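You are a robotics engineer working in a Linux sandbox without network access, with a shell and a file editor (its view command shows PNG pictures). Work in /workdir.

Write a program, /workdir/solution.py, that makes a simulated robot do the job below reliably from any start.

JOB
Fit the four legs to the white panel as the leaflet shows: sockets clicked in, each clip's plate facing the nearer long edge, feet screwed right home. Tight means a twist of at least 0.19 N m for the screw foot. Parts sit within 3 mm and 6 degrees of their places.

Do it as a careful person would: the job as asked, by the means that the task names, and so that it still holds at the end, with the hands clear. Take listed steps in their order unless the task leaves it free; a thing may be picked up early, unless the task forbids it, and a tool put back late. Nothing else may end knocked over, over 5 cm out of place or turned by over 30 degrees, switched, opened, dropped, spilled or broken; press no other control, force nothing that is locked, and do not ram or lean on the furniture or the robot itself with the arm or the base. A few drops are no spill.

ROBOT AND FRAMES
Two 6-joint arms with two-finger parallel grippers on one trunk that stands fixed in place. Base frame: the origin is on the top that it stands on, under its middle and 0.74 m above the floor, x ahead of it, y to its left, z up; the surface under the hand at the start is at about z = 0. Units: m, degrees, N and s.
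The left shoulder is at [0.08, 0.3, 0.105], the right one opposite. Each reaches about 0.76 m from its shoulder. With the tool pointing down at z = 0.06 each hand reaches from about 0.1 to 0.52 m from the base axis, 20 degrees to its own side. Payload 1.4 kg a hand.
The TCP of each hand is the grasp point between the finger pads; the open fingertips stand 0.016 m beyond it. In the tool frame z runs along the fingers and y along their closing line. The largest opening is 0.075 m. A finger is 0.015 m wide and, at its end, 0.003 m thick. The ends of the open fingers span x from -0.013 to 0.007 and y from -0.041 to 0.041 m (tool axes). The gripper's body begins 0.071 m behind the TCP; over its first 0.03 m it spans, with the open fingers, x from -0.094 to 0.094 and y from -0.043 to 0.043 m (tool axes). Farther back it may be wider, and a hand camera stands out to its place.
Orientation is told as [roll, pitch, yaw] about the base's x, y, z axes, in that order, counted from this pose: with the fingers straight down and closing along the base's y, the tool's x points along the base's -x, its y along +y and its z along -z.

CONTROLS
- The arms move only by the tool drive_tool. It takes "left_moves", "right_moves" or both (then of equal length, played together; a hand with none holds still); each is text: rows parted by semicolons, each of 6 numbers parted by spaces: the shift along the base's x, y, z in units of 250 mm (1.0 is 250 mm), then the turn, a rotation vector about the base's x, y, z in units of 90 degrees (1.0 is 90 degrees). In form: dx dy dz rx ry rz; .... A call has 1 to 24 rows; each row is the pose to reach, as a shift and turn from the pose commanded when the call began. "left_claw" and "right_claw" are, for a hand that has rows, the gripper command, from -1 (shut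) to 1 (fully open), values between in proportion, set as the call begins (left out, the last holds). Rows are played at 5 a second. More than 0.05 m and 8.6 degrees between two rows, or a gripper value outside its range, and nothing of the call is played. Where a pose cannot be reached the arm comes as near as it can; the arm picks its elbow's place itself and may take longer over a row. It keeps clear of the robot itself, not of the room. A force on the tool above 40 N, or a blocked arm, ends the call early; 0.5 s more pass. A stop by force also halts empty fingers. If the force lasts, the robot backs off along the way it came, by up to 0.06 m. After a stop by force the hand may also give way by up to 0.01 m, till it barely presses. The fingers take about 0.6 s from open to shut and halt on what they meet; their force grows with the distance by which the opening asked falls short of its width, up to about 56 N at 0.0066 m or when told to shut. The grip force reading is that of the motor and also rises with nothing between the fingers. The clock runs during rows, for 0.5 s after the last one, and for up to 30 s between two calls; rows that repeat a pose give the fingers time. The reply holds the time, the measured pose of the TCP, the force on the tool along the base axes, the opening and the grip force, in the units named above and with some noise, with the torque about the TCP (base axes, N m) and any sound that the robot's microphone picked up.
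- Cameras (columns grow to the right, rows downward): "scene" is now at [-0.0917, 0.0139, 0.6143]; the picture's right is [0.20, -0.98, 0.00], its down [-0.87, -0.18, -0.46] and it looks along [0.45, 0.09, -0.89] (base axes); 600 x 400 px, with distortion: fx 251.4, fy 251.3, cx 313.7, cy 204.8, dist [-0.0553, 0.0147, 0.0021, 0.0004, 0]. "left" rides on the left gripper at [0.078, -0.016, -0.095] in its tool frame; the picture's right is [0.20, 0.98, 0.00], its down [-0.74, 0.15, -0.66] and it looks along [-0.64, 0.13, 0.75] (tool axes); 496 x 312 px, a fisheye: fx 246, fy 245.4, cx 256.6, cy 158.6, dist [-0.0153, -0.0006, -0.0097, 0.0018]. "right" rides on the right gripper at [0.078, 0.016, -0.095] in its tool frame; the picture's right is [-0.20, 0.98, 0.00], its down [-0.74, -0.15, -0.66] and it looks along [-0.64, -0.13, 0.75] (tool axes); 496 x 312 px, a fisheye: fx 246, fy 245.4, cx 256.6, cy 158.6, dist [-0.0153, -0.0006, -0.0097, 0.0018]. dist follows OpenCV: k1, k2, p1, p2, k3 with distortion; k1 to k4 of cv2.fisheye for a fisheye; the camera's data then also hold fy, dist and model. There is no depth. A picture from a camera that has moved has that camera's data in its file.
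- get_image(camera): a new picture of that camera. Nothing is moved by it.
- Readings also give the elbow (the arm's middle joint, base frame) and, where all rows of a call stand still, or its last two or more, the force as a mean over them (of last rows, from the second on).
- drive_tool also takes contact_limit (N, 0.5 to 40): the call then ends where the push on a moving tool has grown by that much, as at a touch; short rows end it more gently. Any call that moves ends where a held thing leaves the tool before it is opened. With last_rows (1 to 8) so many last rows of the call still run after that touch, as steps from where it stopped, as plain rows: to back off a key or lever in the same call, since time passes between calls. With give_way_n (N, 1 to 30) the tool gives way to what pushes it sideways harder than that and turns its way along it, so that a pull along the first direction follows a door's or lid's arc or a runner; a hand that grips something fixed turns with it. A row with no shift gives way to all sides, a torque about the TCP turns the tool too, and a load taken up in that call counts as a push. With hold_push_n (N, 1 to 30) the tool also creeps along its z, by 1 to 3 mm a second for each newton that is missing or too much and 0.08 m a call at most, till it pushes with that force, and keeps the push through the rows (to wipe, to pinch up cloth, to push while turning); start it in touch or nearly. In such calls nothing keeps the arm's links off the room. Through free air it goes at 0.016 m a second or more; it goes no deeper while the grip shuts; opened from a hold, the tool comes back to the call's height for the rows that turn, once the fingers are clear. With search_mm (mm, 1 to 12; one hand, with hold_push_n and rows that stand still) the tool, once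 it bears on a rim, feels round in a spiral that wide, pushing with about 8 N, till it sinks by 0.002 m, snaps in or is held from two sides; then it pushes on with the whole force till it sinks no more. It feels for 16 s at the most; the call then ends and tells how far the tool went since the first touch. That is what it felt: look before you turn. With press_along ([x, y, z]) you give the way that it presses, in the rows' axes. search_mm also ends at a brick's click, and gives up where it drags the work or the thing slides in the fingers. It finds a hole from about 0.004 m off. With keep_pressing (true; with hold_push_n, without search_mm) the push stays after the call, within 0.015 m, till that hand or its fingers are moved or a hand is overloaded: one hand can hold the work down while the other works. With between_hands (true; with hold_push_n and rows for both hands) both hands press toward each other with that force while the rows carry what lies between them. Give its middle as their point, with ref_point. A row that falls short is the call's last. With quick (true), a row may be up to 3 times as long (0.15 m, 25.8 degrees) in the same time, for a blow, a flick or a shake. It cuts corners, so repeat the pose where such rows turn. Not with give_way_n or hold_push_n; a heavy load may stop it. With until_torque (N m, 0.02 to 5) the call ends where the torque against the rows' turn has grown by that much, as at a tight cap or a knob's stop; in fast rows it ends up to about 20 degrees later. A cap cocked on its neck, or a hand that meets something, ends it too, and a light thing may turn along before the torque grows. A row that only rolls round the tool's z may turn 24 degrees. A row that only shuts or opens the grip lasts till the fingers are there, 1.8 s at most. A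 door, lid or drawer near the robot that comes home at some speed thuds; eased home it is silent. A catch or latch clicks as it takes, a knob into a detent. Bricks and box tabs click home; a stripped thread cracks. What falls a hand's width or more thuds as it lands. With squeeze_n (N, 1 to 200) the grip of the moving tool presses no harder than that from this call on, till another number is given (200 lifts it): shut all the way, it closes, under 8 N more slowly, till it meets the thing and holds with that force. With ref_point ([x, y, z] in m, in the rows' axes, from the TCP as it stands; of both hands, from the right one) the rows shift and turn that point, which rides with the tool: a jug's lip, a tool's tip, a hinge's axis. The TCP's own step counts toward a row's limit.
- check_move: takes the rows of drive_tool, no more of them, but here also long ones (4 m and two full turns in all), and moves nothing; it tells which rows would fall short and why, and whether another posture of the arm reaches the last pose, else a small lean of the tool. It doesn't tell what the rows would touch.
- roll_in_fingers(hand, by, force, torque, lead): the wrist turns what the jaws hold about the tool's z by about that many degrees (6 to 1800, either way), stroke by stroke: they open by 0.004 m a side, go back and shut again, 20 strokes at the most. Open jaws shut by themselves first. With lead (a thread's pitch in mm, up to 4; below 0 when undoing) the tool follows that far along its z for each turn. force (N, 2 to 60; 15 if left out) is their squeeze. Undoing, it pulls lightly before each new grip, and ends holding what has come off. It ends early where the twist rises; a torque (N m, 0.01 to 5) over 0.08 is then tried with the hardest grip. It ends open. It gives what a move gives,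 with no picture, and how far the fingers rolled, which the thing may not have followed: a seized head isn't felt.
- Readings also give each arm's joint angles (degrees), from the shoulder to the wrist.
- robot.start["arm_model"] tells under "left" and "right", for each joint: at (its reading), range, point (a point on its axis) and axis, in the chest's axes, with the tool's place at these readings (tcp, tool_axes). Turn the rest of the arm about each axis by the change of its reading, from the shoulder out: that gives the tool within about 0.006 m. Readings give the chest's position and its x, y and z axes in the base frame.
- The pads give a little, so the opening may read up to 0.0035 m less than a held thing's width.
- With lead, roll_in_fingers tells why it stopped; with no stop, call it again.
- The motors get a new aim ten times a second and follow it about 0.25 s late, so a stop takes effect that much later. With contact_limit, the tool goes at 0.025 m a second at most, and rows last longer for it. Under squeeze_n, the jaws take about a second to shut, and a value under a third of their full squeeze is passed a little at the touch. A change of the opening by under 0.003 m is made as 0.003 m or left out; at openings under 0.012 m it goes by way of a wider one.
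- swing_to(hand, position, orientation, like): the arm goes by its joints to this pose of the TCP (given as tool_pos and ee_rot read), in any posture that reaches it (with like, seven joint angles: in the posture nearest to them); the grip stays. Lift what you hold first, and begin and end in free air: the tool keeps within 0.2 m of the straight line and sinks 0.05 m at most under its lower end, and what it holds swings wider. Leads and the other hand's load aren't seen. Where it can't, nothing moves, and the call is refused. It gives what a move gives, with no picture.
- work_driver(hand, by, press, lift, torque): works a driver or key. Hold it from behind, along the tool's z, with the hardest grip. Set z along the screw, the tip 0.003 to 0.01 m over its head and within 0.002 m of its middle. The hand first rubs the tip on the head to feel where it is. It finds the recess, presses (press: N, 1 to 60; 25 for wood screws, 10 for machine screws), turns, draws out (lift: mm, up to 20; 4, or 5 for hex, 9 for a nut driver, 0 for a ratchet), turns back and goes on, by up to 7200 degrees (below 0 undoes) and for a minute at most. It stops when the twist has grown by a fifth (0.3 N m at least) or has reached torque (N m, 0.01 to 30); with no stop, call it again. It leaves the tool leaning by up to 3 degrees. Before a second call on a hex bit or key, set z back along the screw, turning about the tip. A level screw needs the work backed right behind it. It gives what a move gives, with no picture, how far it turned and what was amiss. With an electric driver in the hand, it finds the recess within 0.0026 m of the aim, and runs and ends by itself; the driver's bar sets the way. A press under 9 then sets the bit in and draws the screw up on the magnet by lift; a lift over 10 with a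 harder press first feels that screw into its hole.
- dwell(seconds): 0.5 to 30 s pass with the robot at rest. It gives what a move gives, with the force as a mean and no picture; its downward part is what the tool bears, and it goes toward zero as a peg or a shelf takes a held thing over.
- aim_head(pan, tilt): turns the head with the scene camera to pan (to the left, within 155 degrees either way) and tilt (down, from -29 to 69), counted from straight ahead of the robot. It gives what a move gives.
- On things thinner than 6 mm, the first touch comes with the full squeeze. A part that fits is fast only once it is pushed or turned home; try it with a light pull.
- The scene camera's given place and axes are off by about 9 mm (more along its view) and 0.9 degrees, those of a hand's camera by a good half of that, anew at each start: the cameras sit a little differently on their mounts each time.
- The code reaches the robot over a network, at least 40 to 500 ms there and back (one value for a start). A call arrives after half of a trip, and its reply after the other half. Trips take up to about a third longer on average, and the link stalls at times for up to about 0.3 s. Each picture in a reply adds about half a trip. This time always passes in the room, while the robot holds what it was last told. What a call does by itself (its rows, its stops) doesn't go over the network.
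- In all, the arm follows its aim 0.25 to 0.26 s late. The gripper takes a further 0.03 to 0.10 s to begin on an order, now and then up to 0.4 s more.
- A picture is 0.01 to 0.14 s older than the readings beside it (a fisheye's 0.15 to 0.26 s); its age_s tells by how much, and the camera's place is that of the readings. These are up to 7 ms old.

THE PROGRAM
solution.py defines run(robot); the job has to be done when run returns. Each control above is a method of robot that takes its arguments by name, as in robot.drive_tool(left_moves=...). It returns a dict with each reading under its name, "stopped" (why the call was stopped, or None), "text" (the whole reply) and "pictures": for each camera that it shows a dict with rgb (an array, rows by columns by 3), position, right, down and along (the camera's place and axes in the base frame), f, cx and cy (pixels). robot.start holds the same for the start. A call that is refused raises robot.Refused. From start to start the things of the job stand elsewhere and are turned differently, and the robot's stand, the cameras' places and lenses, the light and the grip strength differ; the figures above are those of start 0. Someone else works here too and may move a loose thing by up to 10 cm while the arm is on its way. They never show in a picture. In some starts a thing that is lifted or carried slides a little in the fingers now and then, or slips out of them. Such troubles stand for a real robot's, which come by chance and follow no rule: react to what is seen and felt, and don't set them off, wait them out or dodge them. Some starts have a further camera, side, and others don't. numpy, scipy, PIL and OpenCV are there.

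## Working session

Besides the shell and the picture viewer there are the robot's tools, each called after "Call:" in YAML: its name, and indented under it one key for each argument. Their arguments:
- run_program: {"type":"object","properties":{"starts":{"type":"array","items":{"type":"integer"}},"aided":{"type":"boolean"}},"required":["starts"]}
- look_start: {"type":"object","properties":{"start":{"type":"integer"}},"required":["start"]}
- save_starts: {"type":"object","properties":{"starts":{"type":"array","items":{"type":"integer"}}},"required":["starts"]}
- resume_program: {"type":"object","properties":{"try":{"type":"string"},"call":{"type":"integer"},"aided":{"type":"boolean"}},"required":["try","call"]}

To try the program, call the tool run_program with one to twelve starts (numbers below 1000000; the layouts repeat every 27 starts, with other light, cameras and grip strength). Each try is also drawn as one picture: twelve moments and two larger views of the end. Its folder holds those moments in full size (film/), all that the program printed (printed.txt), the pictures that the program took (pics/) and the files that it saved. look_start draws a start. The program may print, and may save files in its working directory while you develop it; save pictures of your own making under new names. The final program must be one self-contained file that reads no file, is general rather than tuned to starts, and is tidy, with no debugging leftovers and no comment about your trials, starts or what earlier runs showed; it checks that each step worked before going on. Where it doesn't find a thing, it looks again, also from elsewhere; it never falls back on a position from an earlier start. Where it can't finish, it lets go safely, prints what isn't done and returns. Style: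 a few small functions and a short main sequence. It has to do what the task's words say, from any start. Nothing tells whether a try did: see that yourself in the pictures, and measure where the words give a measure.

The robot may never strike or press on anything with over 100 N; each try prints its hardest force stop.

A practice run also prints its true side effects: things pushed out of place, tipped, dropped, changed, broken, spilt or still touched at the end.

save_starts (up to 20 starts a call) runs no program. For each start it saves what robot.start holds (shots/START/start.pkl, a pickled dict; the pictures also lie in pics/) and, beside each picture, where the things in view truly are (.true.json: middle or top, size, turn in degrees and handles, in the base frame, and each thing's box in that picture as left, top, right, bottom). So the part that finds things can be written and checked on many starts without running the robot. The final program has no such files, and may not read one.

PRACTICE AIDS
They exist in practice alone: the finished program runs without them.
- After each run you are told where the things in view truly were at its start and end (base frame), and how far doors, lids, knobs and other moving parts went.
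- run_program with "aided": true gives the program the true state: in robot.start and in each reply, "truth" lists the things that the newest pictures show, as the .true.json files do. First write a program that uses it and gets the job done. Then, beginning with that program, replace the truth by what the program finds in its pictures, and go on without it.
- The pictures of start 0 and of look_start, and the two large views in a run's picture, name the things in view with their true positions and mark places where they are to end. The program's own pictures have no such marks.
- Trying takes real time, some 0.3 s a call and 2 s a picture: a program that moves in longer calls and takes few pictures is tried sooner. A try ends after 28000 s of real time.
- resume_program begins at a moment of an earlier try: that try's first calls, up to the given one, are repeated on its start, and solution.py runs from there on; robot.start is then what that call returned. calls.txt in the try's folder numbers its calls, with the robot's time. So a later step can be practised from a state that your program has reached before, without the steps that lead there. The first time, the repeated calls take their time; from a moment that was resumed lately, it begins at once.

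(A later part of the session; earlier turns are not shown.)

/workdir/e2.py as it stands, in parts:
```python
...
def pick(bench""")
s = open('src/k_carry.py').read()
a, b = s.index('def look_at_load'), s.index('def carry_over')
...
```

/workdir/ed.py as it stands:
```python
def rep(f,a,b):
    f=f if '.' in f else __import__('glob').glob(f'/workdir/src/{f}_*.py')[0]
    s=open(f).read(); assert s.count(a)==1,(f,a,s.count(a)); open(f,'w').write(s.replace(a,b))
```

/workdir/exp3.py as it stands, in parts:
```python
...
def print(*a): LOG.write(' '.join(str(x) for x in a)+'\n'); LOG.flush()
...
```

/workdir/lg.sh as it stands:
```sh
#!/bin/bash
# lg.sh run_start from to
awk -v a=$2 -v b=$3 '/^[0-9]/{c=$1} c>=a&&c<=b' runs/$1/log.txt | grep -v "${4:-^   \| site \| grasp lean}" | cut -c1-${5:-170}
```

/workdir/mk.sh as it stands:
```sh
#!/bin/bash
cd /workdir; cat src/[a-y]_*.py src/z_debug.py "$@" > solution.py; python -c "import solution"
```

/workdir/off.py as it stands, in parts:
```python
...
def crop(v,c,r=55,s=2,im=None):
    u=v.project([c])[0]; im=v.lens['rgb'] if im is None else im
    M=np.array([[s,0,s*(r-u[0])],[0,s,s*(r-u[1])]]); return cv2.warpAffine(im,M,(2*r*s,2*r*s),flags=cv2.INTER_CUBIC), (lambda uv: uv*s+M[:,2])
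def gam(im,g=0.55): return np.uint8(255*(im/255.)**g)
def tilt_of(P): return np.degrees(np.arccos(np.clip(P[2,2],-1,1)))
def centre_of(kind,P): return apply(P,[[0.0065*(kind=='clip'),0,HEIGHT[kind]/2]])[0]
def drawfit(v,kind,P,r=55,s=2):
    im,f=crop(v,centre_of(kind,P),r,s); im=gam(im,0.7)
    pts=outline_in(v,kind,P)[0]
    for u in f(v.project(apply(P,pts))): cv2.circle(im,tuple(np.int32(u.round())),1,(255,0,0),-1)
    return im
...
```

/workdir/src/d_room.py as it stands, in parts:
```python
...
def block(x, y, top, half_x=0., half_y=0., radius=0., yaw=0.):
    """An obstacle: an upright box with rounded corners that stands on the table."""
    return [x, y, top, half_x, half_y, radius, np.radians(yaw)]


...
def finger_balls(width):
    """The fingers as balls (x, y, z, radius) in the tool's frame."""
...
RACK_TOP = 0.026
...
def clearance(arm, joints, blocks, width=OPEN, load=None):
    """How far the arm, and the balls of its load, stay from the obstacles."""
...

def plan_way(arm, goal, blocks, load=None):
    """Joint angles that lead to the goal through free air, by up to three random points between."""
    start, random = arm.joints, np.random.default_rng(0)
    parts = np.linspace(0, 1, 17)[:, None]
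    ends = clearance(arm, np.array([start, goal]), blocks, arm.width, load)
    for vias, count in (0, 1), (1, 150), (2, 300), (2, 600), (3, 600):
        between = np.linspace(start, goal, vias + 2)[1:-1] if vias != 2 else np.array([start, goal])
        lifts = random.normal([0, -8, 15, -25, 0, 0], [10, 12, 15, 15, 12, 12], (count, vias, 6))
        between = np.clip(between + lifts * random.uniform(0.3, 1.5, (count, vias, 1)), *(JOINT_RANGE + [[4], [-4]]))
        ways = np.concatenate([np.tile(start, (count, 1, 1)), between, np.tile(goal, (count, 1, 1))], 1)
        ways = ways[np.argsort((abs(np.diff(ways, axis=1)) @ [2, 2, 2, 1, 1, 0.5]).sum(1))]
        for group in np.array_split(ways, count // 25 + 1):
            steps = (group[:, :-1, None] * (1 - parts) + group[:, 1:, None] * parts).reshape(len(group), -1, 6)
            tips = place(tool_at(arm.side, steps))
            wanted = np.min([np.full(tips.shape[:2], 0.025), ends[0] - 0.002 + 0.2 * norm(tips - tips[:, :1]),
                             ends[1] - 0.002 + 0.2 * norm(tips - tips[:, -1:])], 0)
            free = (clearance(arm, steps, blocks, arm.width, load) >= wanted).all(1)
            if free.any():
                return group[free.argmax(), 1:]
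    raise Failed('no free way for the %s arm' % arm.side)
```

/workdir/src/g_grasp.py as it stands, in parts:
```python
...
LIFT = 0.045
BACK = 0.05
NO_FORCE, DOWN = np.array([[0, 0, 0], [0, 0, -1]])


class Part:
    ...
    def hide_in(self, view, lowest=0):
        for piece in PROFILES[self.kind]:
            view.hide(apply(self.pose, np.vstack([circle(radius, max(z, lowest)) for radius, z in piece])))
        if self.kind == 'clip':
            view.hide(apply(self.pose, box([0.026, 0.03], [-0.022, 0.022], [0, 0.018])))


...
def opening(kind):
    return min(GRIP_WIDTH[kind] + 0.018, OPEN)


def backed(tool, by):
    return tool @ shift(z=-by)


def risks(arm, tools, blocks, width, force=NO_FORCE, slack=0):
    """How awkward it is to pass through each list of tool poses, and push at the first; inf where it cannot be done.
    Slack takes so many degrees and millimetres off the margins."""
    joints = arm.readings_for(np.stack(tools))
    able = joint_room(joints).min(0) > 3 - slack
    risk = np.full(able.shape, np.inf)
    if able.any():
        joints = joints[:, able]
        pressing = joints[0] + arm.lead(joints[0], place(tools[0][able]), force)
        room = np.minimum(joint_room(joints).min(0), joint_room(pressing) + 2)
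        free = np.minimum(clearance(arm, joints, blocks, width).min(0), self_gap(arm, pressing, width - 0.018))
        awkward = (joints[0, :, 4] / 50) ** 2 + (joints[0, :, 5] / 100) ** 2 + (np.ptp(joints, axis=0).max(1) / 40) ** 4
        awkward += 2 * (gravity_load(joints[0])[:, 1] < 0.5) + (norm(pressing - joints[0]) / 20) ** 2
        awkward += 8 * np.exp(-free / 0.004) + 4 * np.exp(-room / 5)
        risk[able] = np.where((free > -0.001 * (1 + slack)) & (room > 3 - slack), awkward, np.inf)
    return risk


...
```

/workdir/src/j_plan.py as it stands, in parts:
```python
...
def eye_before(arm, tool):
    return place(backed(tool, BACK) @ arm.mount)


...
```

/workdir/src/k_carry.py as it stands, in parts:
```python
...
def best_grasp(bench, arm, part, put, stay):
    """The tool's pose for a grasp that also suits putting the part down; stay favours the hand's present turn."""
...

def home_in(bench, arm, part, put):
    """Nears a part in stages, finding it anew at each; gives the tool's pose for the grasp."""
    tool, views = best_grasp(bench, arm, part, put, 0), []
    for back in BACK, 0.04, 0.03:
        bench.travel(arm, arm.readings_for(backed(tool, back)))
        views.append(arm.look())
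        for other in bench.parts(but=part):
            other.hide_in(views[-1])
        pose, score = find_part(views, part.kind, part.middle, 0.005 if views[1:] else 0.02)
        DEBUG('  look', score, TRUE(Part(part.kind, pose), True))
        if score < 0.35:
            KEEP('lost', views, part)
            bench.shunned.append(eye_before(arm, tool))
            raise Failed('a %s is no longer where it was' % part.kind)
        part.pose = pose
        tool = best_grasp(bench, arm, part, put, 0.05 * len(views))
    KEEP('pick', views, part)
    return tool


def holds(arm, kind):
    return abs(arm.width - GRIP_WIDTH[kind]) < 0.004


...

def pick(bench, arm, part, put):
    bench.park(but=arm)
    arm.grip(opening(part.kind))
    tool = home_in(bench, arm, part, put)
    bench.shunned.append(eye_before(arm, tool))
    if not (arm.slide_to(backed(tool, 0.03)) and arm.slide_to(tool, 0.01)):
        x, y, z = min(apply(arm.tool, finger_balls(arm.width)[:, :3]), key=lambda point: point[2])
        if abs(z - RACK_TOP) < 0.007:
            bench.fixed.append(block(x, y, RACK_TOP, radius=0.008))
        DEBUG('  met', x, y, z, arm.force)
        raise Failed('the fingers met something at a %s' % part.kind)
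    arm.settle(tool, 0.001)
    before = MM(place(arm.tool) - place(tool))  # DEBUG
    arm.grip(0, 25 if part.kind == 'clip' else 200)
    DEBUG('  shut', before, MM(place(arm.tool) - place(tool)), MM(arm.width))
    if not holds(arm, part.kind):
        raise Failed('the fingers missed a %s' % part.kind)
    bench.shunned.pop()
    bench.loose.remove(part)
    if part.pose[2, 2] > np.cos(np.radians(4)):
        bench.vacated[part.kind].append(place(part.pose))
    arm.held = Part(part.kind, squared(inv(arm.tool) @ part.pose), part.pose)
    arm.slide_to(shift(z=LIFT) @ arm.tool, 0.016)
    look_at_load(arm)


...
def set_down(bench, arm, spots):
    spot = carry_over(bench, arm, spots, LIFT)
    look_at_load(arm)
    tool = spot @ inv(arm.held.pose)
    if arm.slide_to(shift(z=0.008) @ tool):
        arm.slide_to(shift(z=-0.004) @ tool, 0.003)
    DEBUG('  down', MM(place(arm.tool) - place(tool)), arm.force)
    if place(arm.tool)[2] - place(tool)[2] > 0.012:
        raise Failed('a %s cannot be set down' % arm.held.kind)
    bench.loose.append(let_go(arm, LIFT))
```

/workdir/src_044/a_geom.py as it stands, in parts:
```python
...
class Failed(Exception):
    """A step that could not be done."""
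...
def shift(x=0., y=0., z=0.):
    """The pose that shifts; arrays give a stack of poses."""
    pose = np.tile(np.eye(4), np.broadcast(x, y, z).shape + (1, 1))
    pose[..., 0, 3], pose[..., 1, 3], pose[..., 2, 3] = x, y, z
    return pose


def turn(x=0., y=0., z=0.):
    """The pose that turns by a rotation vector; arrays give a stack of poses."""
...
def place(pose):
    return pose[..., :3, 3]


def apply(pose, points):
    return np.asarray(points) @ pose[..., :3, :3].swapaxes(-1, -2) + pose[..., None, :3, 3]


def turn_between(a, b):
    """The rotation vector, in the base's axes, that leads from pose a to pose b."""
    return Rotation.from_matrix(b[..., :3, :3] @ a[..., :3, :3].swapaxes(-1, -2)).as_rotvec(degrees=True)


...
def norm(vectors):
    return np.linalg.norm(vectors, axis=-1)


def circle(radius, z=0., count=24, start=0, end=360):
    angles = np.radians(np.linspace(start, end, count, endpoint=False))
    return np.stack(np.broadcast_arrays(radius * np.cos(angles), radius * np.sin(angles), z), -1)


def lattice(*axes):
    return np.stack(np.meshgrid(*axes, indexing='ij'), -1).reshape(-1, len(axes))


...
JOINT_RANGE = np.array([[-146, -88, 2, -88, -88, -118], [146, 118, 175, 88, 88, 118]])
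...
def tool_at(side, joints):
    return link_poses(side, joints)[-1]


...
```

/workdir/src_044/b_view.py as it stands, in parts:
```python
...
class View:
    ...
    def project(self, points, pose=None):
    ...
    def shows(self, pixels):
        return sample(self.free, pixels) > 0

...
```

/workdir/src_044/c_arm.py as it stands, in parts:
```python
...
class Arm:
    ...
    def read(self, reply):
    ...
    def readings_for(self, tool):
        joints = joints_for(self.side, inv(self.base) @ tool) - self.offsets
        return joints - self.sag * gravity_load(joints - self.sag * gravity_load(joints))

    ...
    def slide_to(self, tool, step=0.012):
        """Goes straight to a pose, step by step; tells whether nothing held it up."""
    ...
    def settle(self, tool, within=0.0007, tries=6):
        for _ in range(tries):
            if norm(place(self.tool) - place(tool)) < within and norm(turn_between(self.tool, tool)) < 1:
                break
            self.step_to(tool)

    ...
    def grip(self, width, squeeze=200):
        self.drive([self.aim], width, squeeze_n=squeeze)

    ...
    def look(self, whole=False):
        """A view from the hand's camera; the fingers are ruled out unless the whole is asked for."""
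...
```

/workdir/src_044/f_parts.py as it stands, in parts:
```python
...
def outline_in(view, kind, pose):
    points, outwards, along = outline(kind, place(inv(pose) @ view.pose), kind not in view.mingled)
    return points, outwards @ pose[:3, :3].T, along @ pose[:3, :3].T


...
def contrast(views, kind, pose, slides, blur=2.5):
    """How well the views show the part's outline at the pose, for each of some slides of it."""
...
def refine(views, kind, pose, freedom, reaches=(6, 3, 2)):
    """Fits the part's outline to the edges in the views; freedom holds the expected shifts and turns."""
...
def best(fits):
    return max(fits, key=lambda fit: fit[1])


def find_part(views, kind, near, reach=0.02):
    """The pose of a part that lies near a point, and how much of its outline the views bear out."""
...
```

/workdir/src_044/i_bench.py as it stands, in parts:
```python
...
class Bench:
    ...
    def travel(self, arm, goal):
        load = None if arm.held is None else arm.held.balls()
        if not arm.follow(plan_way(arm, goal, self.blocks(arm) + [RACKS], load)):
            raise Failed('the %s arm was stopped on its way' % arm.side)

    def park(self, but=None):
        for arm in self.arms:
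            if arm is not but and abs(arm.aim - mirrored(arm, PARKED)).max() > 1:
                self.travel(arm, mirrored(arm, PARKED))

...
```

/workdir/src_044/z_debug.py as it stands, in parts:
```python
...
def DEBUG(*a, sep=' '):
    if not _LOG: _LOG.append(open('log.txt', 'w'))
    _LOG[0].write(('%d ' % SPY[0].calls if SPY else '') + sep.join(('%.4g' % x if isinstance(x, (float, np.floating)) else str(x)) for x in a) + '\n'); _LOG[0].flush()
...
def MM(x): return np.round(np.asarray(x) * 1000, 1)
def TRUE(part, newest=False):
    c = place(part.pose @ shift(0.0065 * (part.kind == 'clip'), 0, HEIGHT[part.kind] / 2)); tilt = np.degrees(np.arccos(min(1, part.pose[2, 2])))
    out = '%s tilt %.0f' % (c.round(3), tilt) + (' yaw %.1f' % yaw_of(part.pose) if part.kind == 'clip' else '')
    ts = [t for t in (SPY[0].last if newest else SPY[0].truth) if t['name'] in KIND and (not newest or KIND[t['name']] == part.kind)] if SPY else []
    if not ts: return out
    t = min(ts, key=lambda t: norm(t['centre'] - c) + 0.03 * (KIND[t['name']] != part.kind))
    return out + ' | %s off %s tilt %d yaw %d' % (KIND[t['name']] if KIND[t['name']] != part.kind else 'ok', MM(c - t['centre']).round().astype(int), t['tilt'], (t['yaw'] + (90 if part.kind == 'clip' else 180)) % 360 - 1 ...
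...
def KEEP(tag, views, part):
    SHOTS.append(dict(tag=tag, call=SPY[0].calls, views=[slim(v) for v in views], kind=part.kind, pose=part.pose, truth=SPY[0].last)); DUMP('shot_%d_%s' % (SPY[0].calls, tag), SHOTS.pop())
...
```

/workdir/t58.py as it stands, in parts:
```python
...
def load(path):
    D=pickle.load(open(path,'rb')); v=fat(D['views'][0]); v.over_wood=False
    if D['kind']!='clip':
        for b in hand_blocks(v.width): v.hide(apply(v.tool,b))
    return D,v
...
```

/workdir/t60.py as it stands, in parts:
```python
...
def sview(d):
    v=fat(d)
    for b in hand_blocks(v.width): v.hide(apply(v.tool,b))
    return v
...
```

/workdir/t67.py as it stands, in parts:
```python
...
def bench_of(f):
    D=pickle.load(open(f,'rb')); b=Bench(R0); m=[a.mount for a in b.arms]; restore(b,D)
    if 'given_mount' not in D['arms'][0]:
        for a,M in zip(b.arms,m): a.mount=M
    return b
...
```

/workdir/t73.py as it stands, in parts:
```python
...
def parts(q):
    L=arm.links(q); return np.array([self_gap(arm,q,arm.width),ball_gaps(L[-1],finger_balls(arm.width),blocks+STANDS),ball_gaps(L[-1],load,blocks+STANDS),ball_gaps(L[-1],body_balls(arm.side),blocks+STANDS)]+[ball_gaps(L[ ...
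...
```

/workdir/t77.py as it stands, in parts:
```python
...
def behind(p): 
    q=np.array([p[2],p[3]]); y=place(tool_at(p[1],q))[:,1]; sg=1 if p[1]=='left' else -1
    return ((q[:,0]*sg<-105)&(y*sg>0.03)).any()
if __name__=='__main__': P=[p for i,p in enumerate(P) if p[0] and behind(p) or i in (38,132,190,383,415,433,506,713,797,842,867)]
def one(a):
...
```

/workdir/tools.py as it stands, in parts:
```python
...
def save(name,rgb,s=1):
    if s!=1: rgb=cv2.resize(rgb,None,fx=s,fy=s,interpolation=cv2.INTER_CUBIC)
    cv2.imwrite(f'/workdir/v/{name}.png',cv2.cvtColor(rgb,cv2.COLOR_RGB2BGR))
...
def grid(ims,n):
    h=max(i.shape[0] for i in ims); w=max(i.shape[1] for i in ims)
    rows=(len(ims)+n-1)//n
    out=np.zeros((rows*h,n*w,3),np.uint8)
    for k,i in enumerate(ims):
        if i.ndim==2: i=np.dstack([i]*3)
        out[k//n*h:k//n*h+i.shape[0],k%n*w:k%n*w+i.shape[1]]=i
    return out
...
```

```bash
cd /workdir; python - <<'EOF'
from ed import rep
s=open('src/d_room.py').read()
s=s[:s.index('def plan_way')]+'''def plan_way(arm, goal, blocks, load=None):
    """Joint angles that lead to the goal through free air. From both ends, random ways grow toward postures with the
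    hand raised and drawn in, until two of them can be joined."""
    ends, random = np.array([arm.joints, goal]), np.random.default_rng(0)
    room, tips = clearance(arm, ends, blocks, arm.width, load), place(tool_at(arm.side, ends))

    def free(starts, stops):
        steps = np.linspace(starts, stops, 17)
        wanted = (room - 0.002 + 0.2 * norm(place(tool_at(arm.side, steps))[..., None, :] - tips)).min(-1)
        return (clearance(arm, steps, blocks, arm.width, load) >= wanted.clip(None, 0.025)).all(0)

    def grown(ways):
        ways = ways[random.integers(len(ways), size=200)]
        last = ways[:, -1]
        drawn_in = random.normal(last * [1, 0, 0, 0, 0, 1] + [0, -38, 115, 50, 0, 0], [30, 18, 25, 35, 22, 60])
        stops = last + (np.clip(drawn_in, *(JOINT_RANGE + [[4], [-4]])) - last) * random.random((200, 1)) ** 2
        longer, good = np.concatenate([ways, stops[:, None]], 1), free(last, stops)
        return longer[np.resize(good.nonzero()[0], 200)] if good.any() else np.concatenate([ways, last[:, None]], 1)

    out, back = ends[:, None, None]
    for depth in range(8):
        ways = np.concatenate([out, back[:, ::-1]], 1)
        ways = ways[np.argsort((abs(np.diff(ways, axis=1)) @ [2, 2, 2, 1, 1, 0.5]).sum(1))]
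        for group in np.array_split(ways, len(ways) // 25 + 1):
            joined = free(group[:, depth], group[:, depth + 1])
            if joined.any():
                return group[joined.argmax(), 1:]
        out, back = grown(out), grown(back)
    raise Failed('no free way for the %s arm' % arm.side)


'''
open('src/d_room.py','w').write(s)
rep('g',"        awkward += 8 * np.exp(-free / 0.004) + 4 * np.exp(-room / 5)\n","        awkward += 8 * np.exp(-free / 0.004) + 4 * np.exp(-room / 5) + 3 * (arm.sign * joints[0, :, 0] < BEHIND_POLE)\n")
rep('g',"BACK = 0.05\n","BACK = 0.05\nBEHIND_POLE = -105  # the left arm's swing from which the camera's pole is in its way\n")
rep('k','''def home_in(bench''','''@contextlib.contextmanager
def trying_grasp(bench, arm, tool):
    """A grasp at which something goes wrong is shunned from then on."""
    bench.shunned.append(eye_before(arm, tool))
    yield
    bench.shunned.pop()


def home_in(bench''')
rep('k','''        bench.travel(arm, arm.readings_for(backed(tool, back)))
        views.append(arm.look())
        for other in bench.parts(but=part):
            other.hide_in(views[-1])
        pose, score = find_part(views, part.kind, part.middle, 0.005 if views[1:] else 0.02)
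        DEBUG('  look', score, TRUE(Part(part.kind, pose), True))
        if score < 0.35:
            KEEP('lost', views, part)
            bench.shunned.append(eye_before(arm, tool))
            raise Failed('a %s is no longer where it was' % part.kind)
''','''        with trying_grasp(bench, arm, tool):
            bench.travel(arm, arm.readings_for(backed(tool, back)))
            views.append(arm.look())
            for other in bench.parts(but=part):
                other.hide_in(views[-1])
            pose, score = find_part(views, part.kind, part.middle, 0.005 if views[1:] else 0.02)
            DEBUG('  look', score, TRUE(Part(part.kind, pose), True))
            if score < 0.35:
                KEEP('lost', views, part)
                raise Failed('a %s is no longer where it was' % part.kind)
''')
s=open('src/k_carry.py').read()
a=s.index('def pick(bench'); b=s.index("    bench.loose.remove(part)")
s=s[:a]+'''def close_on(bench, arm, kind, tool):
    """Slides the open fingers round a part and shuts them. A rack that they meet is remembered."""
    if not (arm.slide_to(backed(tool, 0.03)) and arm.slide_to(tool, 0.01)):
        x, y, z = min(apply(arm.tool, finger_balls(arm.width)[:, :3]), key=lambda point: point[2])
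        if abs(z - RACK_TOP) < 0.007:
            bench.fixed.append(block(x, y, RACK_TOP, radius=0.008))
        DEBUG('  met', x, y, z, arm.force)
        raise Failed('the fingers met something at a %s' % kind)
    arm.settle(tool, 0.001)
    before = MM(place(arm.tool) - place(tool))  # DEBUG
    arm.grip(0, 25 if kind == 'clip' else 200)
    DEBUG('  shut', before, MM(place(arm.tool) - place(tool)), MM(arm.width))
    if not holds(arm, kind):
        raise Failed('the fingers missed a %s' % kind)


def pick(bench, arm, part, put):
    bench.park(but=arm)
    arm.grip(opening(part.kind))
    tool = home_in(bench, arm, part, put)
    with trying_grasp(bench, arm, tool):
        close_on(bench, arm, part.kind, tool)
'''+s[b:]
open('src/k_carry.py','w').write(s)
rep('k','''> 0.012:
        raise Failed('a %s cannot be set down\'''','''> 0.012:
        bench.fixed.append(block(*place(spot)[:2], RACK_TOP, radius=0.008))
        raise Failed('a %s cannot be set down\'''')
s=open('t77.py').read()
s=s.replace("if p[0] and behind(p) or i in","if p[0] and behind(p) or not p[0] or i in")
open('t77.py','w').write(s)
EOF
./mk.sh; time python t77.py plan_way; python t74.py | cut -c1-100 | grep -c FAIL
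```

```text
plan_way easy 567 failed 0 vias [  0 228   0 338   0   1] len 1.06 3.22 time 0.17 0.8
plan_way hard 111 failed 1 vias [ 1  1  0 59  0 41  0  8  0  1] len 1.68 4.86 time 0.57 2.7
[650]
0
real	1m19.219s
user	2m32.438s
sys	0m4.163s
```

```bash
cd /workdir; grep -n "FAILED" runs/044_start3*/log.txt | cut -c6-120; ./lg.sh 044_start311 470 530 'site|^ ' 170
```

```text
044_start302/log.txt:158:429 FAILED a tube slipped from the fingers
044_start302/log.txt:540:2036 FAILED a foot does not come tight
044_start303/log.txt:265:750 FAILED a clip is no longer where it was
044_start305/log.txt:436:1524 FAILED a foot has not stayed in its place
044_start307/log.txt:265:724 FAILED a clip is no longer where it was
044_start310/log.txt:454:1657 FAILED a foot does not come tight
044_start311/log.txt:187:529 FAILED no tube can be got to its place
044_start312/log.txt:391:1263 FAILED the left arm was stopped on its way
044_start312/log.txt:410:1375 FAILED no free way for the left arm
044_start312/log.txt:412:1377 FAILED no free way for the left arm
044_start312/log.txt:414:1379 FAILED no free way for the left arm
044_start312/log.txt:416:1381 FAILED no free way for the left arm
044_start312/log.txt:418:1383 FAILED no free way for the left arm
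044_start313/log.txt:340:1068 FAILED a foot does not come tight
044_start313/log.txt:367:1320 FAILED a clip stays askew
044_start313/log.txt:390:1519 FAILED a clip stays askew
044_start315/log.txt:86:266 FAILED a socket is no longer where it was
471   fitted 0.6224 [2.2 0.7 0.8] [ 0.8 -0.1  0. ] [0.402 0.248 0.071] tilt 1 | ok off [-4 -1  0] tilt 1 yaw 109
472 CHECKPOINT
472 move tube leg 0 risk 0.4213 left [0.4545 0.6449 0.0431] direct
473   grasp lean 30 risk 0.4213 [42. 40. 62. 47.  2.  5.]
476   look 0.6176 [0.457 0.653 0.04 ] tilt 2 | ok off [ 5 10 -8] tilt 0 yaw 153
476   grasp lean 25 risk 0.4952 [42. 45. 52. 54.  1.  6.]
479   look 0.573 [0.454 0.653 0.04 ] tilt 2 | ok off [ 2 10 -8] tilt 0 yaw 153
479   grasp lean 25 risk 0.4266 [42. 45. 53. 54.  1.  6.]
482   look 0.6821 [0.448 0.644 0.047] tilt 0 | ok off [-4  1 -1] tilt 0 yaw 153
482   grasp lean 25 risk 0.7601 [42. 44. 52. 57.  2.  6.]
493   shut [ 0.2 -0.8 -0.5] [ 0.7 -1.1  0. ] 30.5
498   fits 0.7374 0.7328
498   load [ 0.1  0.3 -3. ] [-0.3 -1.1  0.2] 30.5 [0.447 0.642 0.097] tilt 2 | ok off [-5  0  2] tilt 0 yaw 153
498   carry risk 0.06439 [-36.  23.  66.  65.   2.   3.]
501   fits 0.6025 0.6432
501   load [0.  0.2 0.2] [-0.   0.2  0. ] 30.5 [0.4   0.047 0.134] tilt 0 | ok off [-7 -1  1] tilt 1 yaw 77
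501   under [0.4   0.049 0.026] tilt 0 | ok off [-5 -2 -1] tilt 1 yaw -76
501   mouth 0.4709 [1.8 0.3 0.2]
515    hop [1.8 0.3] True [ 2.1  0.6 -9.6] [ 1.8 -1.6  0.9]
519   seated [-0.6 -0.1  1.4] [-0.1  0.7  8.3]
528   fitted 0.6363 [ 2.1 -0.8  0.5] [-0.1  0.5  0. ] [0.401 0.047 0.071] tilt 1 | ok off [-5 -2  0] tilt 1 yaw 77
529 CHECKPOINT
529 FAILED no tube can be got to its place
```

```bash
cd /workdir; ./lg.sh 044_start305 1455 1700 'site|^ ' 170 | head -60; ./lg.sh 044_start302 410 432 'site|^ ' 170;  ./lg.sh 044_start312 1240 1270 'site|^ ' 170
```

```text
1458    stroke -2.706 2.706 10 -5.9 [-0.12] [1.9 0.1 8.8] [ 1.   0.7 -2.2] c -2/0 f 87/6 s -128/0 t 81/5 z 0.115 rel 6
1467   clip 0.4906 -1.44 [-0.2 -0.3 -0.4] c -2/0 f 88/0 s -128/0 t 82/0 z 0.114 rel 6
1473 CHECKPOINT
1473 move foot leg 3 risk 3.652 left [ 0.296  -0.019   0.0255] direct
1474   grasp lean 10 risk 3.652 [-52.  25.  90.  51.   1. -15.]
1477   look 0.4571 [ 0.306 -0.026  0.017] tilt 67 | ok off [14 -4 -2] tilt 0 yaw -95
1477   grasp lean -45 risk 24.24 [-63.  20. 103.  35. -20.   2.]
1480   look 0.3526 [ 0.309 -0.027  0.012] tilt 45 | ok off [17 -6 -7] tilt 0 yaw -95
1480   grasp lean -35 risk 20.01 [-59.  33.  82.  57. -14.  -5.]
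1483   look 0.3831 [ 0.309 -0.026  0.016] tilt 67 | ok off [17 -4 -2] tilt 0 yaw -95
1483   grasp lean -45 risk 24.24 [-63.  22. 101.  37. -23.  -2.]
1492   shut [ 0.4 -0.3 -0.4] [ 0.4 -0.2 -0.7] 50.3
1497   fits 0.2801 0.3187
1497   load [-0.9 -0.2  0.5] [-0.6 -3.2 -0.6] 50.3 [ 0.309 -0.027  0.059] tilt 70 | ok off [17 -5 -4] tilt 0 yaw -95
1497   carry risk 2.455 [-63. -31. 132.  79. -49.  90.]
1500   fits 0.2647 0.3686
1500   load [-6.3  0.8  7.1] [-0.4  1.2 -0.4] 50.2 [0.269 0.251 0.16 ] tilt 1 | ok off [  4  -2 -24] tilt 69 yaw 157
1500   under [0.268 0.254 0.07 ] tilt 0 | ok off [3 4 0] tilt 0 yaw -115
1500   mouth 0 [0. 0. 0.]
1512    hop [0. 0.] True [  0.5   0.2 -11.4] [-0.1 -0.9  0.2]
1515   seated [-0.4  0.2 -4.7] [ 0.3 -0.4  0.4]
1524   fitted 0.03829 [ 0.   1.8 -0.2] [-0.2 -0.   0. ] [0.268 0.255 0.123] tilt 0 | ok off [  3 205   8] tilt 1 yaw 75
1524 FAILED a foot has not stayed in its place
1614 site foot 0.9194 {'foot': 0.92, 'socket': 0.43} [ 0.182 -0.41   0.024] tilt 0 | ok off [6 0 5] tilt 0 yaw 91
1614 site foot 0.8566 {'foot': 0.86} [0.138 0.129 0.021] tilt 60 | ok off [3 0 2] tilt 58 yaw -29
1614 survey
   foot [ 0.182 -0.41   0.024] tilt 0 | ok off [6 0 5] tilt 0 yaw 91
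   foot [0.138 0.129 0.021] tilt 60 | ok off [3 0 2] tilt 58 yaw -29
1615 CHECKPOINT
1615 move foot leg 1 risk 3.367 left [0.1376 0.1285 0.0208] direct
1617   grasp lean 50 risk 3.367 [-79.   4. 123.  64.  -3.  36.]
1621   look 0.7721 [0.137 0.13  0.02 ] tilt 60 | ok off [2 2 1] tilt 58 yaw -29
1621   grasp lean 50 risk 3.534 [-79.   4. 123.  64.  -3.  35.]
1624   look 0.7804 [0.137 0.13  0.02 ] tilt 60 | ok off [2 2 1] tilt 58 yaw -29
1624   grasp lean 50 risk 3.612 [-79.   4. 122.  64.  -3.  35.]
1627   look 0.7664 [0.137 0.13  0.02 ] tilt 60 | ok off [2 2 1] tilt 58 yaw -29
1627   grasp lean 50 risk 3.637 [-79.   4. 122.  64.  -3.  35.]
1635   shut [ 0.1 -0.8  0. ] [ 0.1 -1.1  1.3] 50.2
1640   fits 0.607 0.6146
1640   load [-1.4  0.2  0.5] [-0.1 -1.7  0.2] 50.2 [0.137 0.128 0.065] tilt 59 | ok off [2 2 0] tilt 57 yaw -29
1640   carry risk 0.1711 [ -1. -16. 113.  37.  17.  13.]
1643   fits 0.5736 0.5846
1643   load [-0.4 -0.2  0.8] [ 0.1 -0.2 -0.2] 50.2 [0.405 0.252 0.169] tilt 1 | ok off [4 3 1] tilt 0 yaw 62
1643   under [0.409 0.254 0.071] tilt 1 | ok off [3 4 0] tilt 1 yaw -3
1643   mouth 0.5734 [1.8 0.2 0.6]
1655    hop [1.8 0.3] True [ 2.3 -0.1 -8.1] [0.1 0.  0.8]
1658   seated [-0.4 -0.3 -0.4] [-1.4  0.7  3.8]
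1666   fitted 0.479 [1.  1.  1.7] [-0.1  0.6 -0. ] [0.409 0.255 0.125] tilt 1 | ok off [3 5 1] tilt 1 yaw 63
1667 CHECKPOINT
1667 screw leg 1 risk 0.8432 left half 60 lean 20 [-8.  8. 93. 59. -0. -1.]
1676    stroke 60 -60 18 0 [0.09] [ 0.8  0.1 15.8] [-0.9  0.1 -4.2] 
1683    stroke 60 -60 18 0 [0.02] [ 0.7 -0.1 17.1] [-1.7  0.2 -3.3] 
1690    stroke 60 -60 18 0 [0.03] [-0.9 -0.5 17. ] [-1.1 -0.3 -4.2] 
1697    stroke 60 -60 18 0 [0.07] [-0.9 -0.3 16.6] [-1.6 -0.6 -3.6] 
412   look 0.8113 [0.053 0.538 0.048] tilt 1 | ok off [-7  1  0] tilt 0 yaw 78
412   grasp lean 20 risk 0.154 [ 91. -17. 126.  49.  -1.   3.]
415   look 0.8286 [0.052 0.538 0.048] tilt 1 | ok off [-8  1  0] tilt 0 yaw 78
415   grasp lean 20 risk 0.1671 [ 91. -17. 126.  49.  -1.   3.]
418   look 0.8068 [0.052 0.538 0.048] tilt 1 | ok off [-8  1  0] tilt 0 yaw 78
418   grasp lean 20 risk 0.1571 [ 91. -17. 126.  49.  -1.   3.]
423   shut [-0.5  0.7 -0.5] [-0.3  0.8 -1.4] 30.1
426 !! drive_tool stopped in row 1 (left hand): the held thing left the tool; the commanded pose is now the measured one
429 FAILED a tube slipped from the fingers
1246    stroke -1.767 1.767 10 -5.7 [-0.11] [1.2 0.3 8.8] [ 1.8  1.  -2.8] c -4/0 f -96/5 s -97/0 t -144/5 z 0.115 rel 48
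1255   clip 0.5027 -2.824 [-0.2 -0.3  0.2] c -3/0 f -95/0 s -97/0 t -144/0 z 0.114 rel 49
1260 CHECKPOINT
1260 move foot leg 1 risk 0.8411 left [-0.0227  0.1228  0.0204] direct
1261   grasp lean 30 risk 0.8411 [-123.  -35.  148.   40.  -14.  -29.]
1262 !! drive_tool  left hand out of reach, approached as far as the arm can: row 17 (row 17: the arm can't take that pose from this posture; short by 0.013 m and 5.0 deg
1263 FAILED the left arm was stopped on its way
```

```bash
cd /workdir; ls runs/044_start305 | grep "shot_14"; cat off.py; grep "site foot" runs/044_start305/log.txt | head -4; cat > t79.py <<'EOF'
from t60 import *
D=pickle.load(open('runs/044_start305/shot_1483_pick.pkl','rb')); V=[sview(d) for d in D['views']]
ims=[]
for v in V:
    im,f=crop(v,centre_of('foot',D['pose']),110,2); im=gam(im,0.7); px=v.project(apply(D['pose'],outline_in(v,'foot',D['pose'])[0]))
    for q,ok in zip(f(px),v.shows(px)): cv2.circle(im,tuple(np.int32(q.round())),1*int(ok),(255,0,0),-1)
    ims.append(im)
tools.save('a',tools.grid(ims,3),1)
EOF
python t79.py
```

```text
shot_1417_clip.pkl
shot_1434_clip.pkl
shot_1451_clip.pkl
shot_1467_clip.pkl
shot_1483_pick.pkl
shot_1497_load.pkl
import solution as S, numpy as np, pickle, tools, cv2
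from solution import *
S.DEBUG=print
def fat(d):
    v=View(d['lens'],d['pose']); v.__dict__.update({k:x for k,x in d.items() if k not in('rgb','free')}); return v
class R0:
    start=tools.load(0)
def arm_of(side): return Arm(R0,side)
def data(run):
    D=pickle.load(open(f'runs/{run}/data.pkl','rb')); A={}
    for h,c in D['cal'].items():
        a=A[h]=arm_of(h); a.offsets,a.sag,a.base,a.mount=c
    D['arms']=A
    for k in('close','survey'):
        D[k]=[A[d['who']].locate(fat(d)) if d['who'] in A else fat(d) for d in D[k]]
    return D
def crop(v,c,r=55,s=2,im=None):
    u=v.project([c])[0]; im=v.lens['rgb'] if im is None else im
    M=np.array([[s,0,s*(r-u[0])],[0,s,s*(r-u[1])]]); return cv2.warpAffine(im,M,(2*r*s,2*r*s),flags=cv2.INTER_CUBIC), (lambda uv: uv*s+M[:,2])
def gam(im,g=0.55): return np.uint8(255*(im/255.)**g)
def tilt_of(P): return np.degrees(np.arccos(np.clip(P[2,2],-1,1)))
def centre_of(kind,P): return apply(P,[[0.0065*(kind=='clip'),0,HEIGHT[kind]/2]])[0]
def drawfit(v,kind,P,r=55,s=2):
    im,f=crop(v,centre_of(kind,P),r,s); im=gam(im,0.7)
    pts=outline_in(v,kind,P)[0]
    for u in f(v.project(apply(P,pts))): cv2.circle(im,tuple(np.int32(u.round())),1,(255,0,0),-1)
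    return im
def groups(D):
    G={}
    for v in D['close']: G.setdefault(tuple(v.truth['centre']),[]).append(v)
    return [(KIND[g[0].truth['name']],g[0].truth,g) for g in G.values()]
158 site foot 0.9207 {'foot': 0.92, 'socket': 0.44} [ 0.18  -0.181  0.024] tilt 1 | ok off [6 2 5] tilt 0 yaw 13
158 site foot 0.8663 {'foot': 0.87, 'socket': 0.41} [0.121 0.038 0.023] tilt 1 | ok off [4 2 4] tilt 0 yaw 131
158 site foot 0.8649 {'foot': 0.86, 'socket': 0.44} [ 0.182 -0.41   0.025] tilt 1 | ok off [6 0 6] tilt 0 yaw 91
158 site foot 0.5543 {'foot': 0.55} [ 0.296 -0.019  0.025] tilt 5 | ok off [4 3 6] tilt 0 yaw -95
```

View /workdir/v/a.png

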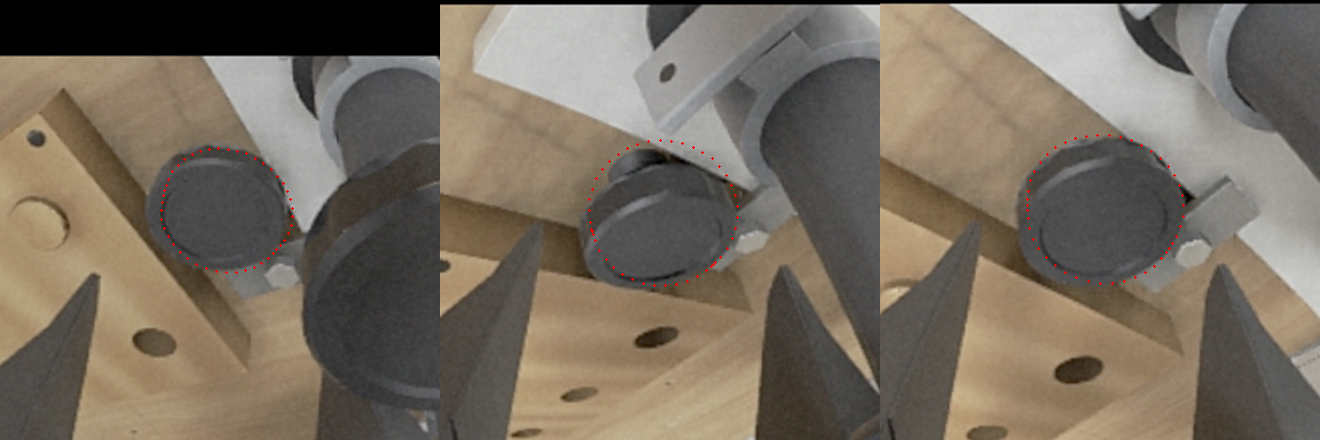

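```bash
cd /workdir; cat > t80.py <<'EOF'
from t67 import *
D=pickle.load(open('runs/044_start305/shot_1483_pick.pkl','rb')); V=[sview(d) for d in D['views']]
b=bench_of('runs/044_start305/state_1473.pkl'); part=min(b.loose,key=lambda p:norm(p.middle-[.296,-.019,.02]))
for v in V:
    for o in b.parts(but=part): o.hide_in(v)
ims=[]
for n in 1,2,3:
    W=V[:n]; near=part.middle; steps=np.arange(-.02,.0201,.004); slides=lattice(steps,steps,[-.008,0,.008])
    G=[]
    for T in turn(*np.vstack([np.zeros(3), circle(58,count=14)]).T):
        pose=shift(*near)@T@shift(z=-.019); sc=contrast(W,'foot',pose,slides); P=shift(*slides[sc.argmax()])@pose
        Q,s=refine(W,'foot',P,[.005]*3+([3,3,0] if P[2,2]>.99 else [8,8,0]),(5,4,3,2))
        G.append((sc.max(),s,tilt_of(Q),*centre_of('foot',Q)))
        if len(G)==1: ims.append(drawfit(W[-1],'foot',Q,110))
    G=np.array(G); print(G[[0]+list(np.argsort(-G[:,0])[:4])].round(3))
tools.save('a',tools.grid(ims,3),1)
EOF
python t80.py
```

```text
[[ 0.601  0.387  4.194  0.292 -0.015  0.034]
 [ 0.613  0.413 55.936  0.299 -0.018  0.037]
 [ 0.601  0.387  4.194  0.292 -0.015  0.034]
 [ 0.555  0.457 66.972  0.306 -0.026  0.017]
 [ 0.55   0.397 52.838  0.299 -0.021  0.034]]
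[[ 0.52   0.475  2.295  0.296 -0.018  0.022]
 [ 0.52   0.475  2.295  0.296 -0.018  0.022]
 [ 0.48   0.313 71.459  0.306 -0.026  0.021]
 [ 0.466  0.3   47.657  0.31  -0.028  0.012]
 [ 0.427  0.347 71.259  0.306 -0.026  0.021]]
[[ 0.546  0.499  2.31   0.295 -0.018  0.022]
 [ 0.546  0.499  2.31   0.295 -0.018  0.022]
 [ 0.494  0.379 69.365  0.308 -0.026  0.018]
 [ 0.467  0.344 63.305  0.313 -0.025  0.013]
 [ 0.458  0.343 71.406  0.307 -0.025  0.019]]
```

View /workdir/v/a.png

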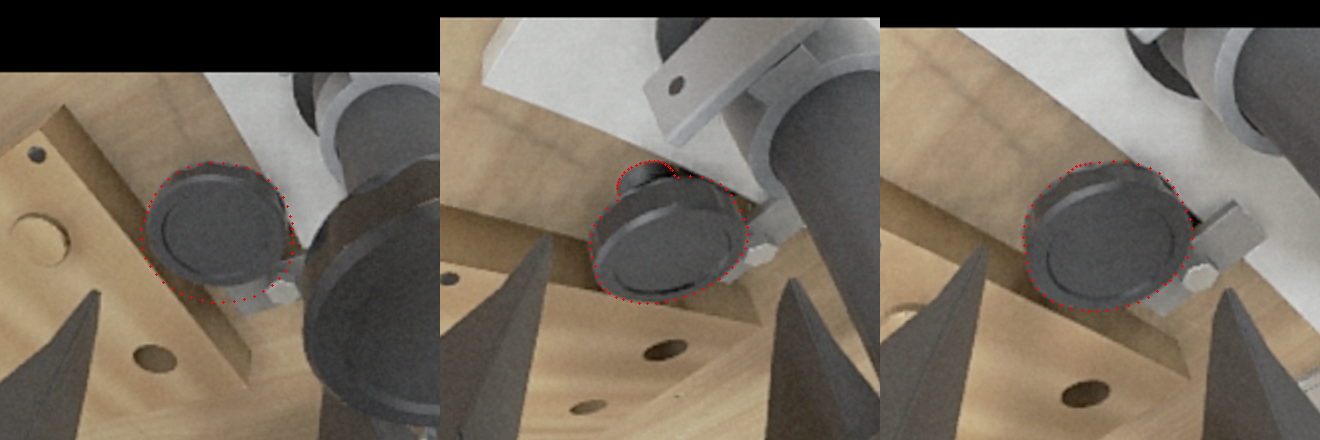

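```bash
cd /workdir; cat > t81.py <<'EOF'
import glob,re,sys,numpy as np,collections
L=collections.defaultdict(list); K=collections.defaultdict(list); M=collections.defaultdict(list); F=collections.defaultdict(list)
for d in sorted(glob.glob(f'runs/{sys.argv[1]}_start*')):
    for l in open(d+'/log.txt'):
        w=l.split()
        if len(w)<3 or l[0]==' ': continue
        tag=d.split('start')[1]+':'+w[0]
        if w[1]=='move': kind=w[2]; n=0
        if w[1]=='fits': L[kind].append((max(float(w[2]),float(w[3])),tag))
        if w[1]=='look':
            n+=1
            if n==3: K[kind].append((float(w[2]),tag))
        if w[1]=='mouth': M[kind].append((float(w[2]),tag))
        if w[1]=='fitted': F[kind].append((float(w[2]),tag))
for name,D in ('load',L),('look3',K),('mouth',M),('fitted',F):
    for k,v in D.items():
        v.sort(); print(name,k,len(v),np.percentile([x[0] for x in v],[10,50]).round(2),' '.join('%.2f@%s'%x for x in v[:5]))
EOF
python t81.py 044
```

```text
load socket 96 [0.57 0.64] 0.47@302:332 0.52@300:333 0.52@303:347 0.54@311:290 0.55@300:330
load tube 99 [0.63 0.68] 0.55@308:536 0.57@310:543 0.60@310:622 0.62@302:603 0.62@311:390
load clip 156 [0.48 0.6 ] 0.39@315:746 0.43@302:809 0.43@313:706 0.44@311:942 0.45@300:806
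load foot 109 [0.56 0.63] 0.32@305:1497 0.37@305:1500 0.46@300:1561 0.49@312:1375 0.50@315:1720
look3 socket 48 [0.63 0.72] 0.41@311:273 0.53@302:322 0.59@305:275 0.60@313:321 0.62@300:262
look3 tube 49 [0.68 0.82] 0.56@310:423 0.61@312:483 0.62@306:428 0.64@308:369 0.67@308:523
look3 clip 72 [0.79 0.87] 0.69@302:991 0.73@302:796 0.76@302:891 0.78@303:852 0.78@312:705
look3 foot 55 [0.61 0.84] 0.38@305:1483 0.56@315:1707 0.58@315:1062 0.59@308:1535 0.60@310:1422
mouth socket 48 [0.46 0.61] 0.35@312:342 0.40@313:335 0.43@300:333 0.43@308:336 0.45@312:291
mouth tube 51 [0.18 0.59] 0.00@310:543 0.00@310:581 0.00@310:622 0.00@315:693 0.08@311:654
mouth clip 60 [0.58 0.63] 0.55@310:724 0.55@312:603 0.56@308:803 0.57@305:814 0.57@312:832
mouth foot 47 [0.33 0.55] 0.00@305:1500 0.12@311:1516 0.23@313:1702 0.27@302:1819 0.32@315:1238
fitted socket 48 [0.76 0.78] 0.74@302:311 0.75@305:207 0.75@315:413 0.75@302:209 0.76@302:360
fitted tube 48 [0.57 0.63] 0.50@310:660 0.51@315:718 0.55@305:419 0.56@312:521 0.56@308:512
fitted foot 47 [0.56 0.73] 0.04@305:1524 0.48@305:1666 0.54@315:1742 0.55@300:1589 0.55@308:1579
```

```bash
cd /workdir; python - <<'EOF'
from ed import rep
rep('k',"    tool, views = best_grasp(bench, arm, part, put, 0), []\n","    tool, near, views = best_grasp(bench, arm, part, put, 0), part.middle, []\n")
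rep('k',"find_part(views, part.kind, part.middle, 0.005 if views[1:] else 0.02)","find_part(views, part.kind, near)")
rep('k',"if score < 0.35:","if score < (0.4 if views[2:] else 0.33):")
EOF
./mk.sh; cat > t82.py <<'EOF'
from t67 import *
import time,re
def one(f):
    D=pickle.load(open(f,'rb')); d=f.rsplit('/',1)[0]; V=[sview(x) for x in D['views']]
    st=max((int(re.findall(r'state_(\d+)',s)[0]),s) for s in glob.glob(d+'/state_*.pkl') if int(re.findall(r'state_(\d+)',s)[0])<D['call'])[1]
    b=bench_of(st); c=centre_of(D['kind'],D['pose']); part=min([p for p in b.loose if p.kind==D['kind']],key=lambda p:norm(p.middle-c))
    if norm(part.middle-c)>0.04: return None
    for v in V:
        for o in b.parts(but=part): o.hide_in(v)
    t=time.time(); P,s=find_part(V,D['kind'],part.middle)
    return f[5:],D['kind'],s,norm(centre_of(D['kind'],P)-c)*1000,norm(turn_between(P,D['pose'])) if D['kind']=='clip' else np.degrees(np.arccos(min(1,P[:3,2]@D['pose'][:3,2]))),time.time()-t
if __name__=='__main__':
    R=[r for r in Pool(2).map(one,sorted(glob.glob(f'runs/{sys.argv[1]}_start*/shot_*_pick.pkl'))) if r]
    print(len(R),np.mean([r[5] for r in R]))
    for r in R:
        if r[3]>1.2 or r[4]>4 or r[2]<0.5: print(r[0],r[1],np.round(r[2:],2))
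EOF
time python t82.py 044
```

```text
194 0.30189458733981417
044_start305/shot_1483_pick.pkl foot [ 0.5  16.46 67.37  0.35]
044_start306/shot_1428_pick.pkl foot [0.56 1.69 1.26 0.35]
044_start311/shot_273_pick.pkl socket [0.41 0.1  0.05 0.28]
044_start311/shot_482_pick.pkl tube [ 0.62 14.84  2.94  0.05]
real	0m34.767s
user	0m56.583s
sys	0m0.963s
```

```bash
cd /workdir; python - <<'EOF'
from ed import rep
rep('k',"find_part(views, part.kind, near)","best([find_part(views, part.kind, near), find_part(views, part.kind, part.middle, 0.005)])")
EOF
./mk.sh; cat sm.sh
```

```text
#!/bin/bash
# compact summary of a run
for d in runs/$1_start*; do echo "== ${d#*start}: $(awk '/ move /{printf "%s%s%s", (n?":"n" ":" "), substr($3,1,1), ($5=="None"?">":$5); n=0} / hop /{n++} /screw leg/{printf "%s S%s", (n?":"n:""), $4; n=0} /FAILED/{$2=""; printf " [%s]", $0} /!!/&&!/heard/{printf " !%s", $1}' $d/log.txt | cut -c1-900)"; done
```

```bash
cd /workdir; cat > sm.sh <<'EOF'
#!/bin/bash
# compact summary of a run
for d in runs/$1_start*; do echo "== ${d#*start}: $(awk '/ move /{printf "%s%s%s", (n?":"n" ":" "), substr($3,1,1), ($5=="None"?">":$5); n=0} / hop /{n++} /screw risk/{printf "%s S", (n?":"n:""); n=0} /FAILED/{$2=""; printf " [%s]", $0} /!!/&&!/heard/{printf " !%s", $1} /!!.*pop/{printf " POP%s", $1} /!!.*thud/{printf " THUD%s", $1} /!!.*crack/{printf " CRACK%s", $1}' $d/log.txt | cut -c1-900)"; done
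EOF
cat > t69.py <<'EOF'
import glob,re,sys
for d in sorted(glob.glob(f'runs/{sys.argv[1]}_start*')):
    out=d.split('start')[1]
    for l in open(d+'/log.txt'):
        w=l.split()
        if 'screw risk' in l: out+=' || %s w%s:'%(w[4][0],w[8])
        if ' tighten ' in l:
            m=re.search(r' s \S+/(\d+) t .* rel (\d+)',l)
            out+=' %d'%round(100*float(w[4]))+('r%s/%s'%(m[2],m[1]) if m else '')
        if len(w)>3 and w[1]=='clip' and l[0]!=' ':
            out+=' c%d'%round(float(w[3])); m=re.search(r' s \S+/(\d+) t .* rel (\d+)',l)
            if m and int(m[1])>1: out+='(TILT%s)'%m[1]
            last=m
        if 'CHECKPOINT' in l and out[-1]!='.' and 'c' in out: out+=' r%s.'%last[2] if last else '.'
    print(out)
EOF
grep -c . solution.py; tail -3 solution.py | cut -c1-80
```

```text
1368
    s = ' '.join('%s %.0f/%d' % (k[0], (t['yaw'] + 270 * (k == 'clip') - yaw_of(
    if 'foot' in out and 'tube' in out: s += ' z %.3f rel %d' % (out['foot']['ce
    return s
```

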